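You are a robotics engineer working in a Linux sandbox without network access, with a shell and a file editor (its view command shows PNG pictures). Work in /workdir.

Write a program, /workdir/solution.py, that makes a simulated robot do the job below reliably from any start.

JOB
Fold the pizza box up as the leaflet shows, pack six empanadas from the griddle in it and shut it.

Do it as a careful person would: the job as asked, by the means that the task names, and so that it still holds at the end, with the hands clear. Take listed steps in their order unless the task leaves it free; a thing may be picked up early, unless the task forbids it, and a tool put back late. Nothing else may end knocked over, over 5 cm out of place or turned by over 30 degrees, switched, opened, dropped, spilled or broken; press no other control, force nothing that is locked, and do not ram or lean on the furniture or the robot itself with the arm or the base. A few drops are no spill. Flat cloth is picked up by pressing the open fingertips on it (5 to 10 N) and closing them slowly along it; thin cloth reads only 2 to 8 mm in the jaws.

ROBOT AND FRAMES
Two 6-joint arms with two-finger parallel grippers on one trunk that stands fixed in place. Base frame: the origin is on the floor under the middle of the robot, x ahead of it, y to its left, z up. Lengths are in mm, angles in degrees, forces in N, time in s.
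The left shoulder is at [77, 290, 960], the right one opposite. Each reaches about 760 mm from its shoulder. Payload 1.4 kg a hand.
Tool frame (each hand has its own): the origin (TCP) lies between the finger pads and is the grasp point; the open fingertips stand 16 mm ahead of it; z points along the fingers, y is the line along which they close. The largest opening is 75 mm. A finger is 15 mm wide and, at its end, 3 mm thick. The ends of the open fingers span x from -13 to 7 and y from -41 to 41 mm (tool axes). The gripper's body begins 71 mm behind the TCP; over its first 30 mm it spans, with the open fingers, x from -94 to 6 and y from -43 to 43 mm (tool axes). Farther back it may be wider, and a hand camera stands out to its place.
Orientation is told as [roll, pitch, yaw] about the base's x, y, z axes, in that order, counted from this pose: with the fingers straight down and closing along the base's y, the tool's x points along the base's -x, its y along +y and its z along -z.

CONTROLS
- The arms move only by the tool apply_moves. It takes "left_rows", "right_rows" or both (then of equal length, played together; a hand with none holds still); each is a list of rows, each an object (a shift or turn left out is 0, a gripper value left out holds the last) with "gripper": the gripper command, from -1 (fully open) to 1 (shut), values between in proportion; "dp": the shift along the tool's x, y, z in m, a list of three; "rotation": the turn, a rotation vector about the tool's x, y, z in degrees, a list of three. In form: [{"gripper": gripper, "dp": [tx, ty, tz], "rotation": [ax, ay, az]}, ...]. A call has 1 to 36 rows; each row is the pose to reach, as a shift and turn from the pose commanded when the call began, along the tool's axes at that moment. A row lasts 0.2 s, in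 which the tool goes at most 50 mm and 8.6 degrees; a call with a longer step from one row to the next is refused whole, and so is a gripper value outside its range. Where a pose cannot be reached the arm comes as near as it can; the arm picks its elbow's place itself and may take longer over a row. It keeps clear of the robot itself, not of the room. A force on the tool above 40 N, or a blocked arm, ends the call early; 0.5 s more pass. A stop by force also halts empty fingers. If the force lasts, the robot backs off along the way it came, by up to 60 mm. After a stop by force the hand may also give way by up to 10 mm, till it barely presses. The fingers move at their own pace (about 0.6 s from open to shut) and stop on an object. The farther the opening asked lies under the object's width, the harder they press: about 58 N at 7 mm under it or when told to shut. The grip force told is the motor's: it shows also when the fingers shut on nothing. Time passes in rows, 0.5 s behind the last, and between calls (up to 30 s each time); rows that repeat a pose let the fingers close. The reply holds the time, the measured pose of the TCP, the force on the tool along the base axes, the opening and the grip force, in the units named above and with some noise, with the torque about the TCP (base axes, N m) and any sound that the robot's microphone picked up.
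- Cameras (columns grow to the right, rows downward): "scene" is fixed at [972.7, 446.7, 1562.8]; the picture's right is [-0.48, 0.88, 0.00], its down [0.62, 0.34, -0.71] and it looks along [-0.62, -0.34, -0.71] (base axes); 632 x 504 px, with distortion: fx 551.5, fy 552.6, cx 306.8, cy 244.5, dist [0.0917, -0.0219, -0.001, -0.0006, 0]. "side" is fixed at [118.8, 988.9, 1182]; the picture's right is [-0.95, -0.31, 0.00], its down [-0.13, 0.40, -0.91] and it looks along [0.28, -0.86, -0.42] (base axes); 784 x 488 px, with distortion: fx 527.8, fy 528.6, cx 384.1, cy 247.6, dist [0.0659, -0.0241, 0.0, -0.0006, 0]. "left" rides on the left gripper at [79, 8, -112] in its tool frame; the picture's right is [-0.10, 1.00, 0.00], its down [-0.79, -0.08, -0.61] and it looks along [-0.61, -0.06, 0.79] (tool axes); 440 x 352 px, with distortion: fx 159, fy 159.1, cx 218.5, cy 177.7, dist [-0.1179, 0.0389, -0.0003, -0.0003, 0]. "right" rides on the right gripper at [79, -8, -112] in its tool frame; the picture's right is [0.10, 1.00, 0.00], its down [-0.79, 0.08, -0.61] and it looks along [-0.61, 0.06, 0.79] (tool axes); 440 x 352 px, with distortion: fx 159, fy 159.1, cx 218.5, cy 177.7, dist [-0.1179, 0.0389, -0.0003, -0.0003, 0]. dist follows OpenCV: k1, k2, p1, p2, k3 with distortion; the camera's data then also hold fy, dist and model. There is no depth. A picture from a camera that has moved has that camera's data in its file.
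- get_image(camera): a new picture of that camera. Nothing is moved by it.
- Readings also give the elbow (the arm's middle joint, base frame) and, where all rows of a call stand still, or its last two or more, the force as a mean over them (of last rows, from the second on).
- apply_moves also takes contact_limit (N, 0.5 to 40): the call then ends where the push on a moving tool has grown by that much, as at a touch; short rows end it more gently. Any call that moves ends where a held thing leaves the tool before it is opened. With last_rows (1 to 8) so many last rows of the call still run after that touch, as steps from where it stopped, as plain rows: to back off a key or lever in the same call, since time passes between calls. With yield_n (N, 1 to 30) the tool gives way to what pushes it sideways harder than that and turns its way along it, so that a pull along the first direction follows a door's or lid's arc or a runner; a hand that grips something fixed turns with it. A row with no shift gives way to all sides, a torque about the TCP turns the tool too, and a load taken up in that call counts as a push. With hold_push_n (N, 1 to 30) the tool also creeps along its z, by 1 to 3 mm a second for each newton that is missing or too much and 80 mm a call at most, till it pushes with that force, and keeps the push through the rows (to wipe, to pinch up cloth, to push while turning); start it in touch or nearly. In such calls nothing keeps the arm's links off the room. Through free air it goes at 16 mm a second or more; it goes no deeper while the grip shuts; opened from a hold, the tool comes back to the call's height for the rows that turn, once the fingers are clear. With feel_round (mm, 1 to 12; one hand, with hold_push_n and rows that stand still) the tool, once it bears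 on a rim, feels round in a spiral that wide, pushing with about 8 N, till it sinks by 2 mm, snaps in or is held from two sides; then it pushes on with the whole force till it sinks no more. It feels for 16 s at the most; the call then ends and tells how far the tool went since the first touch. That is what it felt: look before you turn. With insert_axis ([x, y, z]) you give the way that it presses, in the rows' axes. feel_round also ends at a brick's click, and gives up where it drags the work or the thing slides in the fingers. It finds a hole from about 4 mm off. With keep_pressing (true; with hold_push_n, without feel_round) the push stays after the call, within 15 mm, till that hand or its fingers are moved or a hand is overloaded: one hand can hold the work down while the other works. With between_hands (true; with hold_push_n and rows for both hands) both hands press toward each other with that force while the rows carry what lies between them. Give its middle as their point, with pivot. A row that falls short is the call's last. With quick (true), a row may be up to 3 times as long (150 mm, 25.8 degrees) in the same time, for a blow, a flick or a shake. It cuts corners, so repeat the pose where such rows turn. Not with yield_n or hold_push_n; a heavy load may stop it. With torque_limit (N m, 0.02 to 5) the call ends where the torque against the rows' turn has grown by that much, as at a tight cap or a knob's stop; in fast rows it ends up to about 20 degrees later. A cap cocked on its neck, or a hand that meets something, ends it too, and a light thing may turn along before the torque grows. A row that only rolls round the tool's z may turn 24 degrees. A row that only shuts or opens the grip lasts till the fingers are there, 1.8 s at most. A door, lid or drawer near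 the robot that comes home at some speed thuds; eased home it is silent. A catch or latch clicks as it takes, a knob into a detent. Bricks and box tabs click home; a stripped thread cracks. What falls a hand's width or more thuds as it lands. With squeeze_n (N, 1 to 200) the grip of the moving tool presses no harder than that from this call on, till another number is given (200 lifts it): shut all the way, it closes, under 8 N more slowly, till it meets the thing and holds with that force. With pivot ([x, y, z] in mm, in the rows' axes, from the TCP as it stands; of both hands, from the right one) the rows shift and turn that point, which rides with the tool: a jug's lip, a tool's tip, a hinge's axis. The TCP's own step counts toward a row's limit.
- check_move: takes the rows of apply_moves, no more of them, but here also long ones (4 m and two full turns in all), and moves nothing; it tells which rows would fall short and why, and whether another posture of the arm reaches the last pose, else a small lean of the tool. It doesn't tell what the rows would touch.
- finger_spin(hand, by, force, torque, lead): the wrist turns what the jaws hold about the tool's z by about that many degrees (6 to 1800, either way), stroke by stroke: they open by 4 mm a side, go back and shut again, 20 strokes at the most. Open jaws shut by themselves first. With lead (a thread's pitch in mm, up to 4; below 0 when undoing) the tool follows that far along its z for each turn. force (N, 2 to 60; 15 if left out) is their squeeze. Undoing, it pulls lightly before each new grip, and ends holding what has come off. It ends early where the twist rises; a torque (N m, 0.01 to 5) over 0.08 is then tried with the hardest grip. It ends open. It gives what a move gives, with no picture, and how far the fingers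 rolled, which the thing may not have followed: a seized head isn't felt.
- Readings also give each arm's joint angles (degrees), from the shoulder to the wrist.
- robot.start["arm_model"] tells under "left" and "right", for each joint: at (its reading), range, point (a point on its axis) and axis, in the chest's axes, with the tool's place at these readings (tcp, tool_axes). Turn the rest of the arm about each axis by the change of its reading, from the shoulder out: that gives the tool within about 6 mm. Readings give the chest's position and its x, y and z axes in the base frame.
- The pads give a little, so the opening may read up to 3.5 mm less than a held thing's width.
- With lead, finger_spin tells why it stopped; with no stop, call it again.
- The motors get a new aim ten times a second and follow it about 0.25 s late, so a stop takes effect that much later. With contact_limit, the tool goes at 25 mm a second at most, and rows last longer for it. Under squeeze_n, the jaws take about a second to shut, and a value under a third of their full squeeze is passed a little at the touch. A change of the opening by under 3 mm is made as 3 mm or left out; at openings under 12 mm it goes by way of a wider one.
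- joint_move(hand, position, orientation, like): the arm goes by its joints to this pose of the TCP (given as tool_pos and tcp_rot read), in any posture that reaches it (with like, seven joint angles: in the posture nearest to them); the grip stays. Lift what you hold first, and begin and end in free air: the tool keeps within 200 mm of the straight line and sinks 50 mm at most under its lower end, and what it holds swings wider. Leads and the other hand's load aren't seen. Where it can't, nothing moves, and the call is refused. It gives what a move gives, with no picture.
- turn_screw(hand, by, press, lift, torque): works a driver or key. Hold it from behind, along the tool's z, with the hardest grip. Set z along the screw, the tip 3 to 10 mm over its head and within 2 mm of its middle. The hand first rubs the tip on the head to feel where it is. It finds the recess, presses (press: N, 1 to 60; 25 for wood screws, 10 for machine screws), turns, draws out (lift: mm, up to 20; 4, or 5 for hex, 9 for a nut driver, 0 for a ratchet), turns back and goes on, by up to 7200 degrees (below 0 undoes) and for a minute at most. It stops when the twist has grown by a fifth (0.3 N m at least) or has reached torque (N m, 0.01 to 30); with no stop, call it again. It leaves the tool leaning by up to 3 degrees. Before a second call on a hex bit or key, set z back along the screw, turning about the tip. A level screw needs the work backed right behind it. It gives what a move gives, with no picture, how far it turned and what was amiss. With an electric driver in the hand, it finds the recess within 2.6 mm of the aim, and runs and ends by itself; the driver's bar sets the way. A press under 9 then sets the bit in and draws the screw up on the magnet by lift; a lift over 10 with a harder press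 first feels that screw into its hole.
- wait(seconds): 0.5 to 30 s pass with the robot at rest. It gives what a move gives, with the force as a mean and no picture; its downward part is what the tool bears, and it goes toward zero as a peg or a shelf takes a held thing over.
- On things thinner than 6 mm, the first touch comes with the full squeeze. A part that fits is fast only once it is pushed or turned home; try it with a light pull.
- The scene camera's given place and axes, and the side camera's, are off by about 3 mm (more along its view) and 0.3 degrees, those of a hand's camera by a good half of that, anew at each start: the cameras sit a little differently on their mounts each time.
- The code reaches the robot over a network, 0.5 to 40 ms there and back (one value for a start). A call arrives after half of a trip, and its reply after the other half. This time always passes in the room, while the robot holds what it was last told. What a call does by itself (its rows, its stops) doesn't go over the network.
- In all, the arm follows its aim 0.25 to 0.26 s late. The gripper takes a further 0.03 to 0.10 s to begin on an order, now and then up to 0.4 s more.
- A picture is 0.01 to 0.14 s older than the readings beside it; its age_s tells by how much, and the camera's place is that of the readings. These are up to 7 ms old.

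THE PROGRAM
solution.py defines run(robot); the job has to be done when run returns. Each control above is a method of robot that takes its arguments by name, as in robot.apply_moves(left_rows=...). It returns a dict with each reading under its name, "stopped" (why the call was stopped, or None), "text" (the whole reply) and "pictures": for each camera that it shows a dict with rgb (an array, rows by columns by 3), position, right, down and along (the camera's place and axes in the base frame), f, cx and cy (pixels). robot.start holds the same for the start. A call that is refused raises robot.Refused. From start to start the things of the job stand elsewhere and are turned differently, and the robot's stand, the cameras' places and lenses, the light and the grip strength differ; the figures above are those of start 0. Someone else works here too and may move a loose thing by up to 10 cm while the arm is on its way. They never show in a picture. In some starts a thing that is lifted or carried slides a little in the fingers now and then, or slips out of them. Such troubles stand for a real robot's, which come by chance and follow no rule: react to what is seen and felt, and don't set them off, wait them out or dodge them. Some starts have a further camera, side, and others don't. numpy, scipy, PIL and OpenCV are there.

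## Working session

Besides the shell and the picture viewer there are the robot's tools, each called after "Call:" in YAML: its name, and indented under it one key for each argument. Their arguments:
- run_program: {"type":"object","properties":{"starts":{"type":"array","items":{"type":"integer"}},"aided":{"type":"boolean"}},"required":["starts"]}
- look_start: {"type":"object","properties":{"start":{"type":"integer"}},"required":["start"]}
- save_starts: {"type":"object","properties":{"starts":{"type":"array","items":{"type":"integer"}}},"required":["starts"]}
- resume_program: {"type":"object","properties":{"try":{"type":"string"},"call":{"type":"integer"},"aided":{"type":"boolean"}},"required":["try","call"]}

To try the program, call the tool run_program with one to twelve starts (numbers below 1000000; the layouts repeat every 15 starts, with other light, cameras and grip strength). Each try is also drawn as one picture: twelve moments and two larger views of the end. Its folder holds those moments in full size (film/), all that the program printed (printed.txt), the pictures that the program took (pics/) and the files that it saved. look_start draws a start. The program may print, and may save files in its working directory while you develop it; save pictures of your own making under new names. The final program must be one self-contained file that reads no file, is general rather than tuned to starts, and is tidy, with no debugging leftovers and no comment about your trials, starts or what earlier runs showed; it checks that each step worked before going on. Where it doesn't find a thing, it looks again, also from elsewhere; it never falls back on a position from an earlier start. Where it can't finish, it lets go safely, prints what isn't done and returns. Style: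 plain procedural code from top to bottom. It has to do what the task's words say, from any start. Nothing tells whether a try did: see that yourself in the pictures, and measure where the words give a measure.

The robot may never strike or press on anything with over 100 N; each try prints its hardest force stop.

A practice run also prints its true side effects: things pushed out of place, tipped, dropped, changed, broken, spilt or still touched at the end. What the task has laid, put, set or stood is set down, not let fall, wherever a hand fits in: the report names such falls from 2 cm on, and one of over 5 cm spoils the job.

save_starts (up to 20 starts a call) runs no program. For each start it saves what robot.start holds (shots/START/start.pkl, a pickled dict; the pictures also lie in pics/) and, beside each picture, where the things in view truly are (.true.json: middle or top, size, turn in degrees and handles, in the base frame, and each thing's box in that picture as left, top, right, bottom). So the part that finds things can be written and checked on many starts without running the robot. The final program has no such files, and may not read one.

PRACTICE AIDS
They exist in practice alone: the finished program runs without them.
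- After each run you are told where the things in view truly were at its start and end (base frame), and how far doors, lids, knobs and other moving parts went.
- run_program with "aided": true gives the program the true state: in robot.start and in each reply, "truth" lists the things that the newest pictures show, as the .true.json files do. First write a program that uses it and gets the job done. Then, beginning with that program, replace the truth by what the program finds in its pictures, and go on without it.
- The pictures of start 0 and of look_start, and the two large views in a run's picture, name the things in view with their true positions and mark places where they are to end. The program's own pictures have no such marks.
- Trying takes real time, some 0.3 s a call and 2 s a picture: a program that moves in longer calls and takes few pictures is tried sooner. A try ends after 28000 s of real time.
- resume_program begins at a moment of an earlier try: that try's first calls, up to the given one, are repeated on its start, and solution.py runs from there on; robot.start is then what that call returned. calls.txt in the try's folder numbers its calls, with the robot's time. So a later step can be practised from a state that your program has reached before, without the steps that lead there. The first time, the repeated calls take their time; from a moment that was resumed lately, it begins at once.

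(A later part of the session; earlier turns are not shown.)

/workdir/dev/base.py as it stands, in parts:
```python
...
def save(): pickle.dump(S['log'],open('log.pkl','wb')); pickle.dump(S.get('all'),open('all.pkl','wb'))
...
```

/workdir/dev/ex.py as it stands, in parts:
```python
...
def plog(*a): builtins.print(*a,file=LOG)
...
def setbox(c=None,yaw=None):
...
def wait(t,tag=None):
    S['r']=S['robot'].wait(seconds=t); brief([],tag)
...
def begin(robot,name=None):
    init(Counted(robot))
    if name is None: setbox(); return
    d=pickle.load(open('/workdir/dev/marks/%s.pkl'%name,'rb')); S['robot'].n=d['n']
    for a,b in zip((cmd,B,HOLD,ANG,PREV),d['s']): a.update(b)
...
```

Call:
resume_program:
  try: "073_start6"
  call: 368
  aided: true

```text
start 6: the program ran to its end; ended at 811 s after 84 calls; force stops 0; side effects: wj empanada1 broken; wj empanada2 broken; wj box front is still touched; wj box inner is still touched; picture: runs/075_start6/film.png
truly, at the start (base frame, mm): pizza box middle [408.0, 156.0, 741.0], turned 8.0 degrees; empanada middle [358.0, -203.0, 757.0], turned -6.0 degrees; pizza box inside top [408.0, 158.0, 743.0], turned 8.0 degrees; empanada middle [460.0, -205.0, 757.0], turned 5.0 degrees; empanada middle [359.0, -125.0, 757.0], turned 3.0 degrees; empanada middle [563.0, -207.0, 757.0], turned -3.0 degrees; empanada middle [462.0, -127.0, 757.0], turned -4.0 degrees; empanada middle [565.0, -129.0, 757.0], turned 4.0 degrees; pizza box left side middle [283.0, 138.0, 741.0], turned to 0.0 degrees (shut 90.0, open 0.0); pizza box left front ear middle [301.0, 12.0, 741.0], turned to -0.0 degrees (shut 90.0, open 0.0); pizza box front wall middle [427.0, 30.0, 741.0], turned to -0.0 degrees (shut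 90.0, open 0.0); pizza box wall top middle [431.0, 2.0, 741.0], turned to -0.0 degrees (shut 90.0, open 0.0); pizza box inner wall middle [435.0, -27.0, 741.0], turned to 0.0 degrees (shut 90.0, open 0.0); pizza box left back ear middle [265.0, 263.0, 741.0], turned to 0.0 degrees (shut 90.0, open 0.0); pizza box back wall middle [390.0, 282.0, 741.0], turned to -0.0 degrees (shut 90.0, open 0.0); griddle middle [461.0, -168.0, 745.0], turned -91.0 degrees
truly, at the end (base frame, mm): pizza box middle [387.0, 71.0, 742.0], turned 0.0 degrees; empanada middle [426.0, 76.0, 756.0], turned 0.0 degrees; pizza box inside top [387.0, 73.0, 743.0], turned 0.0 degrees; empanada middle [342.0, 78.0, 756.0], turned -1.0 degrees; empanada middle [427.0, 24.0, 756.0], turned 0.0 degrees; empanada middle [342.0, 25.0, 756.0], turned 0.0 degrees; empanada middle [359.0, -123.0, 757.0], turned 4.0 degrees; empanada middle [356.0, -205.0, 757.0], turned -2.0 degrees; pizza box left front ear middle [314.0, -27.0, 767.0], turned to 89.6 degrees (shut 90.0, open 0.0); pizza box wall top middle [387.0, -28.0, 793.0], turned to 88.9 degrees (shut 90.0, open 0.0); pizza box inner wall middle [387.0, -24.0, 768.0], turned to 91.6 degrees (shut 90.0, open 0.0); pizza box front wall middle [387.0, -31.0, 767.0], turned to 89.5 degrees (shut 90.0, open 0.0); pizza box left side middle [285.0, 71.0, 767.0], turned to 89.7 degrees (shut 90.0, open 0.0); pizza box right side middle [489.0, 71.0, 767.0], turned to 89.2 degrees (shut 90.0, open 0.0); griddle middle [461.0, -168.0, 745.0], turned -91.0 degrees; pizza box left back ear middle [314.0, 168.0, 767.0], turned to 91.5 degrees (shut 90.0, open 0.0)
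truly, parts that move: pizza box left side turns from 90 (shut) to 0 (open) degrees: 0 at the start, 0 to 89.7 on the way, 89.7 at the end; pizza box left front ear turns from 90 (shut) to 0 (open) degrees: -0 at the start, -0 to 89.6 on the way, 89.6 at the end; pizza box front wall turns from 90 (shut) to 0 (open) degrees: -0 at the start, -0 to 89.5 on the way, 89.5 at the end; pizza box wall top turns from 90 (shut) to 0 (open) degrees: -0 at the start, -0 to 90.2 on the way, 88.9 at the end; pizza box inner wall turns from 90 (shut) to 0 (open) degrees: 0 at the start, 0 to 91.6 on the way, 91.6 at the end; pizza box left back ear turns from 90 (shut) to 0 (open) degrees: 0 at the start, 0 to 165.5 on the way, 91.5 at the end; pizza box back wall turns from 90 (shut) to 0 (open) degrees: -0 at the start, -0.4 to -0 on the way, 0 at the end; pizza box lid flap turns from 90 (shut) to 0 (open) degrees: 84.5 at the start, 84.4 to 153.2 on the way, 91.2 at the end
```

```bash
cd /workdir; ./lg 90 200 | grep -v '^: $'
```

```text
/workdir/runs/075_start6/
--- squeeze left lid wing 71.8
a 55.257263585461764
land: l [-125  254   30][-55 254   2] F[  2   1 -11] w75/0.1 LW=44 WT=89
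87: l [-118  255   42][-54 255   2] F[  9   0 -10] w75/0.1 LW=58
108: l [-105  254   37][-55 255   2] F[  7   0 -11] w60/0.1 
129: l [-90 253  26][-56 253   2] F[  5   1 -12] w42/0.0 box=386,67,742/1/0
150: l [-81 253  19][-56 254   2] F[  2   1 -11] w31/0.0 
dwell: 
rest: box=387,68,742/0/0 FW=89
--- squeeze lid flap 84.4
a 56
land: l [  0 289   2][  0 356  36] F[  4  -1 -10] w74/0.0 
99: l [  1 290   2][  1 345  36] F[  1  -1 -10] w65/0.1 lid flap=96
120: l [  2 292   1][  1 333  27] F[ -5  -1 -11] w49/0.0 lid flap=115
141: l [  2 293   1][  1 323  20] F[ -6  -1 -12] w36/0.1 lid flap=135
162: l [  1 296   1][  1 319  12] F[ -1   0 -12] w26/0.1 lid flap=153
dwell: 
rest: lid flap=91
MARK squeezed /075_start6 393
[46.9, 0.0, 42.9, 0.4, 41.8, 0.1, 38.7, 0.1] 38.7 0.1 [0.7, -0.8, -2.0]
   (left the tool, row 3)
[48.6, 0.0, 44.7, 0.0, 41.8, 1.6, 38.5, 0.1] 38.5 0.0 [0.4, -0.7, -5.7]
[48.6, 0.2, 44.7, 0.0, 41.1, 2.5] 41.1 2.6 [1.7, 1.1, -4.2]
[46.2, 0.0, 43.1, 0.4, 40.0, 5.0] 39.8 4.7 [-0.2, -0.8, -1.8]
[49.1, 0.0, 45.1, 0.0, 41.4, 2.3] 41.4 1.9 [7.5, 0.6, -3.6]
[46.2, 0.1, 43.3, 0.0, 40.7, 3.0] 40.7 3.4 [-2.5, -0.9, -3.3]
front held: r [ -37 -100   35][-37 -92  35] F[ 1 -1 -6] w9/57.8 box=387,71,742/0/0 IW=92 FW=90 LBE=92
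MARK packed /075_start6 452
```

```bash
cd /workdir; cat > solution.py <<'E'
import sys; sys.path.insert(0,'/workdir/dev')
from f3 import *
def run(robot):
    begin(robot); h='right'; setbox([0,0],0)
    try:
        mv('left',([350,300,200],ori(0),75))
        for k,(x,y,a) in enumerate(((565,-129,4),(563,-207,-3),(462,-127,-4),(460,-205,5),(359,-125,3),(358,-203,-6))):
            R=ori(a,0,-30); P=np.array([x+4,y,8.]); F=[]
            mv(h,(P+[0,0,50],R,60),squeeze_n=2); mv(h,(P,R,60),step=15)
            for sq,w in((1,60),(1,52),(2,60),(2,52),(2,56),(2,49),(3,60),(3,52),(3,56),(3,49)):
                mv(h,*[(P,R,w)]*2,squeeze_n=sq); t=S['r']['clock']; mv(h,(P,R,0,0,1)); a=(S['r'][h+'_gripper_width'],S['r'][h+'_grasp_force'],round(S['r']['clock']-t,1)); wait(1.5)
                F.append('%.1f/%.1f>%.1f/%.1f'%(*a[:2],S['r'][h+'_gripper_width'],S['r'][h+'_grasp_force']))
            plog(k,a[2],*F); mv(h,*[(P,R,60)]*2,(P+[0,0,50],R,60))
    except Far: pass
    save()
E
./dry
```

```text
dry end: 5 0 0.0/0.0>0.0/0.0 0.0/0.0>0.0/0.0 0.0/0.0>0.0/0.0 0.0/0.0>0.0/0.0 0.0/0.0>0.0/0.0 0.0/0.0>0.0/0.0 
```

Call:
run_program:
  starts: [6]
  aided: true

```text
start 6: the program ran to its end; ended at 330 s after 199 calls; force stops 0; side effects: wj empanada1 broken; wj empanada2 broken; wj empanada3 broken; wj empanada4 broken; wj empanada5 broken; picture: runs/076_start6/film.png
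truly, at the start (base frame, mm): pizza box middle [408.0, 156.0, 741.0], turned 8.0 degrees; empanada middle [358.0, -203.0, 757.0], turned -6.0 degrees; pizza box inside top [408.0, 158.0, 743.0], turned 8.0 degrees; empanada middle [460.0, -205.0, 757.0], turned 5.0 degrees; empanada middle [359.0, -125.0, 757.0], turned 3.0 degrees; empanada middle [563.0, -207.0, 757.0], turned -3.0 degrees; empanada middle [462.0, -127.0, 757.0], turned -4.0 degrees; empanada middle [565.0, -129.0, 757.0], turned 4.0 degrees; pizza box left side middle [283.0, 138.0, 741.0], turned to 0.0 degrees (shut 90.0, open 0.0); pizza box left front ear middle [301.0, 12.0, 741.0], turned to -0.0 degrees (shut 90.0, open 0.0); pizza box front wall middle [427.0, 30.0, 741.0], turned to -0.0 degrees (shut 90.0, open 0.0); pizza box wall top middle [431.0, 2.0, 741.0], turned to -0.0 degrees (shut 90.0, open 0.0); pizza box inner wall middle [435.0, -27.0, 741.0], turned to 0.0 degrees (shut 90.0, open 0.0); pizza box left back ear middle [265.0, 263.0, 741.0], turned to 0.0 degrees (shut 90.0, open 0.0); pizza box back wall middle [390.0, 282.0, 741.0], turned to -0.0 degrees (shut 90.0, open 0.0); griddle middle [461.0, -168.0, 745.0], turned -91.0 degrees
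truly, at the end (base frame, mm): pizza box middle [408.0, 156.0, 741.0], turned 8.0 degrees; empanada middle [359.0, -202.0, 757.0], turned -6.0 degrees; pizza box inside top [408.0, 158.0, 743.0], turned 8.0 degrees; empanada middle [461.0, -206.0, 757.0], turned 5.0 degrees; empanada middle [359.0, -125.0, 757.0], turned 3.0 degrees; empanada middle [564.0, -207.0, 757.0], turned -3.0 degrees; empanada middle [462.0, -129.0, 757.0], turned -4.0 degrees; empanada middle [566.0, -131.0, 757.0], turned 4.0 degrees; griddle middle [462.0, -170.0, 745.0], turned -91.0 degrees; pizza box inner wall middle [435.0, -27.0, 741.0], turned to 0.0 degrees (shut 90.0, open 0.0); pizza box back wall middle [390.0, 282.0, 741.0], turned to -0.0 degrees (shut 90.0, open 0.0); pizza box wall top middle [431.0, 2.0, 741.0], turned to -0.0 degrees (shut 90.0, open 0.0); pizza box left front ear middle [301.0, 12.0, 741.0], turned to -0.0 degrees (shut 90.0, open 0.0); pizza box left back ear middle [265.0, 263.0, 741.0], turned to 0.0 degrees (shut 90.0, open 0.0); pizza box lid middle [373.0, 403.0, 741.0], turned to 0.0 degrees (shut 90.0, open 0.0); pizza box left lid wing middle [256.0, 390.0, 741.0], turned to 0.0 degrees (shut 90.0, open 0.0)
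truly, parts that move: pizza box left side turns from 90 (shut) to 0 (open) degrees: 0 at the start, 0 to 0 on the way, 0 at the end; pizza box left front ear turns from 90 (shut) to 0 (open) degrees: -0 at the start, -0 to -0 on the way, -0 at the end; pizza box front wall turns from 90 (shut) to 0 (open) degrees: -0 at the start, -0 to -0 on the way, -0 at the end; pizza box wall top turns from 90 (shut) to 0 (open) degrees: -0 at the start, -0 to -0 on the way, -0 at the end; pizza box inner wall turns from 90 (shut) to 0 (open) degrees: 0 at the start, 0 to 0 on the way, 0 at the end; pizza box left back ear turns from 90 (shut) to 0 (open) degrees: 0 at the start, 0 to 0 on the way, 0 at the end; pizza box back wall turns from 90 (shut) to 0 (open) degrees: -0 at the start, -0 to -0 on the way, -0 at the end; pizza box lid turns from 90 (shut) to 0 (open) degrees: 0 at the start, 0 to 0 on the way, 0 at the end
```

```bash
cd /workdir; ./lg 90 260 | grep -v '^: $'
```

```text
/workdir/runs/076_start6/
0 1.8 41.4/2.0>41.4/1.4 39.6/6.0>32.8/15.0 33.2/3.1>33.2/3.3 33.0/9.3>31.9/6.9 31.5/8.6>31.5/6.3 31.0/8.9>31.0/6.4 31.2/4.9>31.2/5.2 31.5/4.8>31.5/5.0 31.9/3.3>31.9/3.2 31.2/5.2>31.2/5.9
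1 1.3 41.6/2.2>41.6/1.8 41.8/2.3>41.8/1.1 39.2/9.7>38.7/4.9 40.0/1.9>40.0/1.8 38.9/4.4>38.9/4.7 40.3/2.2>40.3/1.7 39.8/2.1>39.6/2.6 39.4/3.6>39.4/3.8 38.5/5.3>38.5/5.9 39.4/3.7>39.4/4.0
2 1.5 41.6/1.5>41.6/2.1 41.8/1.6>41.8/1.4 41.1/2.4>41.1/3.0 40.0/3.9>40.3/4.4 40.7/3.0>40.7/2.9 40.5/3.3>40.5/3.1 39.2/8.8>33.0/14.0 34.1/4.8>34.1/5.0 34.8/3.0>34.8/3.4 34.1/5.3>34.1/5.3
3 1.6 42.0/0.8>42.0/0.5 40.7/3.0>40.7/3.0 38.9/9.7>35.9/6.0 36.5/4.2>36.5/3.7 37.2/2.9>37.2/2.5 36.7/4.0>36.7/3.6 36.5/4.1>36.5/3.9 37.0/3.1>37.0/3.3 37.4/1.9>37.4/2.1 37.0/2.5>37.0/3.0
4 1.5 41.1/1.9>41.4/2.2 42.5/0.9>42.5/0.7 41.8/2.0>41.8/1.7 41.8/1.3>41.8/1.4 41.1/2.0>41.1/1.9 40.3/4.3>40.3/4.3 40.3/4.4>40.0/4.5 40.0/4.4>40.0/4.4 36.3/4.3>35.2/7.1 35.0/8.6>35.0/6.6
5 1.7 41.4/1.8>41.4/2.3 39.6/6.8>33.2/15.0 35.4/2.3>35.4/2.7 35.0/3.1>35.0/2.7 34.8/3.7>34.8/3.8 36.1/0.7>36.1/0.8 35.4/1.6>35.4/2.2 34.5/4.6>34.5/4.4 35.0/3.1>35.0/3.0 34.8/4.0>34.8/3.7
```

```bash
cd /workdir; cat > solution.py <<'E'
import sys; sys.path.insert(0,'/workdir/dev')
from f3 import *
def run(robot):
    begin(robot); h='right'; setbox([0,0],0)
    try:
        mv('left',([350,300,200],ori(0),75))
        for k,(x,y,a) in enumerate(((565,-129,4),(563,-207,-3),(462,-127,-4),(460,-205,5),(359,-125,3),(358,-203,-6))):
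            R=ori(a,0,-30); P=np.array([x+4+(0,8,-8,0,0,0)[k],y,(10,10,10,15,10,10.)[k]]); F=[]
            mv(h,(P+[0,0,50],R,60),squeeze_n=200); mv(h,(P,R,60),step=15)
            for w in(43,42.4,41.8,41.2,41.2,41.2,40.6,40.6,40.6,40.0)+(39.4,38.8,38.2)*(k>4):
                mv(h,*[(P,R,w+4)]*2,*[(P,R,w)]*3)
                F.append('%.1f:%.1f/%.1f'%(w,S['r'][h+'_gripper_width'],S['r'][h+'_grasp_force']))
            f=[]
            for z in(25,0):
                mv(h,(P+[0,0,z],R,w),*[(P+[0,0,z],R,w)]*2)
            plog(k,*F); mv(h,*[(P,R,60)]*2,(P+[0,0,50],R,60))
    except Far: pass
    save()
E
./dry
```

```text
dry end: 5 43.0:43.0/0.0 42.4:42.4/0.0 41.8:41.8/0.0 41.2:41.2/0.0 41.2:41.2/0.0 41.2:41.2/0.0 40.6:40.6/0.0 
```

Call:
run_program:
  starts: [6]
  aided: true

```text
start 6: the program ran to its end; ended at 166 s after 103 calls; force stops 0; side effects: wj empanada3 broken; wj empanada5 broken; picture: runs/077_start6/film.png
truly, at the start (base frame, mm): pizza box middle [408.0, 156.0, 741.0], turned 8.0 degrees; empanada middle [358.0, -203.0, 757.0], turned -6.0 degrees; pizza box inside top [408.0, 158.0, 743.0], turned 8.0 degrees; empanada middle [460.0, -205.0, 757.0], turned 5.0 degrees; empanada middle [359.0, -125.0, 757.0], turned 3.0 degrees; empanada middle [563.0, -207.0, 757.0], turned -3.0 degrees; empanada middle [462.0, -127.0, 757.0], turned -4.0 degrees; empanada middle [565.0, -129.0, 757.0], turned 4.0 degrees; pizza box left side middle [283.0, 138.0, 741.0], turned to 0.0 degrees (shut 90.0, open 0.0); pizza box left front ear middle [301.0, 12.0, 741.0], turned to -0.0 degrees (shut 90.0, open 0.0); pizza box front wall middle [427.0, 30.0, 741.0], turned to -0.0 degrees (shut 90.0, open 0.0); pizza box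 wall top middle [431.0, 2.0, 741.0], turned to -0.0 degrees (shut 90.0, open 0.0); pizza box inner wall middle [435.0, -27.0, 741.0], turned to 0.0 degrees (shut 90.0, open 0.0); pizza box left back ear middle [265.0, 263.0, 741.0], turned to 0.0 degrees (shut 90.0, open 0.0); pizza box back wall middle [390.0, 282.0, 741.0], turned to -0.0 degrees (shut 90.0, open 0.0); griddle middle [461.0, -168.0, 745.0], turned -91.0 degrees
truly, at the end (base frame, mm): pizza box middle [408.0, 156.0, 741.0], turned 8.0 degrees; empanada middle [357.0, -202.0, 757.0], turned -7.0 degrees; pizza box inside top [408.0, 158.0, 743.0], turned 8.0 degrees; empanada middle [460.0, -206.0, 757.0], turned 5.0 degrees; empanada middle [359.0, -125.0, 757.0], turned 3.0 degrees; empanada middle [562.0, -206.0, 757.0], turned -3.0 degrees; empanada middle [463.0, -129.0, 757.0], turned -4.0 degrees; empanada middle [566.0, -131.0, 757.0], turned 4.0 degrees; griddle middle [461.0, -168.0, 745.0], turned -91.0 degrees; pizza box inner wall middle [435.0, -27.0, 741.0], turned to 0.0 degrees (shut 90.0, open 0.0); pizza box back wall middle [390.0, 282.0, 741.0], turned to -0.0 degrees (shut 90.0, open 0.0); pizza box wall top middle [431.0, 2.0, 741.0], turned to -0.0 degrees (shut 90.0, open 0.0); pizza box left front ear middle [301.0, 12.0, 741.0], turned to -0.0 degrees (shut 90.0, open 0.0); pizza box left back ear middle [265.0, 263.0, 741.0], turned to 0.0 degrees (shut 90.0, open 0.0); pizza box lid middle [373.0, 403.0, 741.0], turned to 0.0 degrees (shut 90.0, open 0.0); pizza box left lid wing middle [256.0, 390.0, 741.0], turned to 0.0 degrees (shut 90.0, open 0.0)
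truly, parts that move: pizza box left side turns from 90 (shut) to 0 (open) degrees: 0 at the start, 0 to 0 on the way, 0 at the end; pizza box left front ear turns from 90 (shut) to 0 (open) degrees: -0 at the start, -0 to -0 on the way, -0 at the end; pizza box front wall turns from 90 (shut) to 0 (open) degrees: -0 at the start, -0 to -0 on the way, -0 at the end; pizza box wall top turns from 90 (shut) to 0 (open) degrees: -0 at the start, -0 to -0 on the way, -0 at the end; pizza box inner wall turns from 90 (shut) to 0 (open) degrees: 0 at the start, 0 to 0 on the way, 0 at the end; pizza box left back ear turns from 90 (shut) to 0 (open) degrees: 0 at the start, 0 to 0 on the way, 0 at the end; pizza box back wall turns from 90 (shut) to 0 (open) degrees: -0 at the start, -0 to -0 on the way, -0 at the end; pizza box lid turns from 90 (shut) to 0 (open) degrees: 0 at the start, 0 to 0 on the way, 0 at the end
```

```bash
cd /workdir; ./lg 90 260 | grep -v '^: $'
```

```text
/workdir/runs/077_start6/
0 43.0:42.9/0.1 42.4:42.2/0.9 41.8:40.3/3.1 41.2:41.4/0.1 41.2:41.4/0.0 41.2:41.4/0.1 40.6:40.3/0.0 40.6:40.3/0.1 40.6:40.3/0.0 40.0:40.3/0.0
1 43.0:43.3/0.0 42.4:42.2/0.1 41.8:42.2/0.1 41.2:41.4/0.3 41.2:41.6/0.8 41.2:41.6/0.5 40.6:40.7/1.3 40.6:39.2/5.8 40.6:40.5/1.9 40.0:38.9/5.0
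   (left the tool, row 4)
2 43.0:42.9/0.0 42.4:42.2/0.8 41.8:40.3/3.8 41.2:39.8/4.8 41.2:41.4/2.0 41.2:41.1/0.0 40.6:40.9/0.1 40.6:40.9/0.0 40.6:40.9/0.0 40.0:39.8/0.1
   (left the tool, row 3)
   (left the tool, row 2)
3 43.0:42.9/0.3 42.4:42.0/0.7 41.8:40.3/4.1 41.2:40.0/5.4 41.2:41.4/2.1 41.2:40.3/4.7 40.6:40.7/3.5 40.6:39.6/6.5 40.6:39.6/6.2 40.0:40.3/4.8
   (left the tool, row 4)
   (left the tool, row 3)
   (left the tool, row 3)
4 43.0:43.3/0.0 42.4:42.5/0.5 41.8:41.8/1.3 41.2:41.1/2.5 41.2:41.6/2.3 41.2:39.8/5.2 40.6:39.8/6.0 40.6:39.6/6.4 40.6:40.9/2.2 40.0:39.4/8.4
   (left the tool, row 3)
   (left the tool, row 3)
   (left the tool, row 4)
5 43.0:43.3/0.1 42.4:42.5/0.5 41.8:41.8/1.6 41.2:41.1/2.6 41.2:41.4/2.0 41.2:39.8/5.3 40.6:39.6/6.4 40.6:40.9/2.4 40.6:39.8/5.3 40.0:40.5/3.0 39.4:39.4/8.2 38.8:39.6/7.0 38.2:38.3/10.0
```

```bash
cd /workdir && wc -l dev/*.py && cat solution.py
```

```text
  117 dev/base.py
   28 dev/cal6.py
   30 dev/calfit.py
   27 dev/clear.py
   99 dev/ex.py
   75 dev/f2.py
  151 dev/f3.py
  186 dev/fold.py
   15 dev/fric.py
  215 dev/front.py
   47 dev/geo.py
   10 dev/k2.py
   20 dev/kfit.py
   15 dev/lag.py
   48 dev/model.py
   17 dev/mont.py
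   59 dev/pnp.py
   16 dev/t.py
    6 dev/tipv.py
   18 dev/top.py
 1199 total
import sys; sys.path.insert(0,'/workdir/dev')
from f3 import *
def run(robot):
    begin(robot); h='right'; setbox([0,0],0)
    try:
        mv('left',([350,300,200],ori(0),75))
        for k,(x,y,a) in enumerate(((565,-129,4),(563,-207,-3),(462,-127,-4),(460,-205,5),(359,-125,3),(358,-203,-6))):
            R=ori(a,0,-30); P=np.array([x+4+(0,8,-8,0,0,0)[k],y,(10,10,10,15,10,10.)[k]]); F=[]
            mv(h,(P+[0,0,50],R,60),squeeze_n=200); mv(h,(P,R,60),step=15)
            for w in(43,42.4,41.8,41.2,41.2,41.2,40.6,40.6,40.6,40.0)+(39.4,38.8,38.2)*(k>4):
                mv(h,*[(P,R,w+4)]*2,*[(P,R,w)]*3)
                F.append('%.1f:%.1f/%.1f'%(w,S['r'][h+'_gripper_width'],S['r'][h+'_grasp_force']))
            f=[]
            for z in(25,0):
                mv(h,(P+[0,0,z],R,w),*[(P+[0,0,z],R,w)]*2)
            plog(k,*F); mv(h,*[(P,R,60)]*2,(P+[0,0,50],R,60))
    except Far: pass
    save()
```

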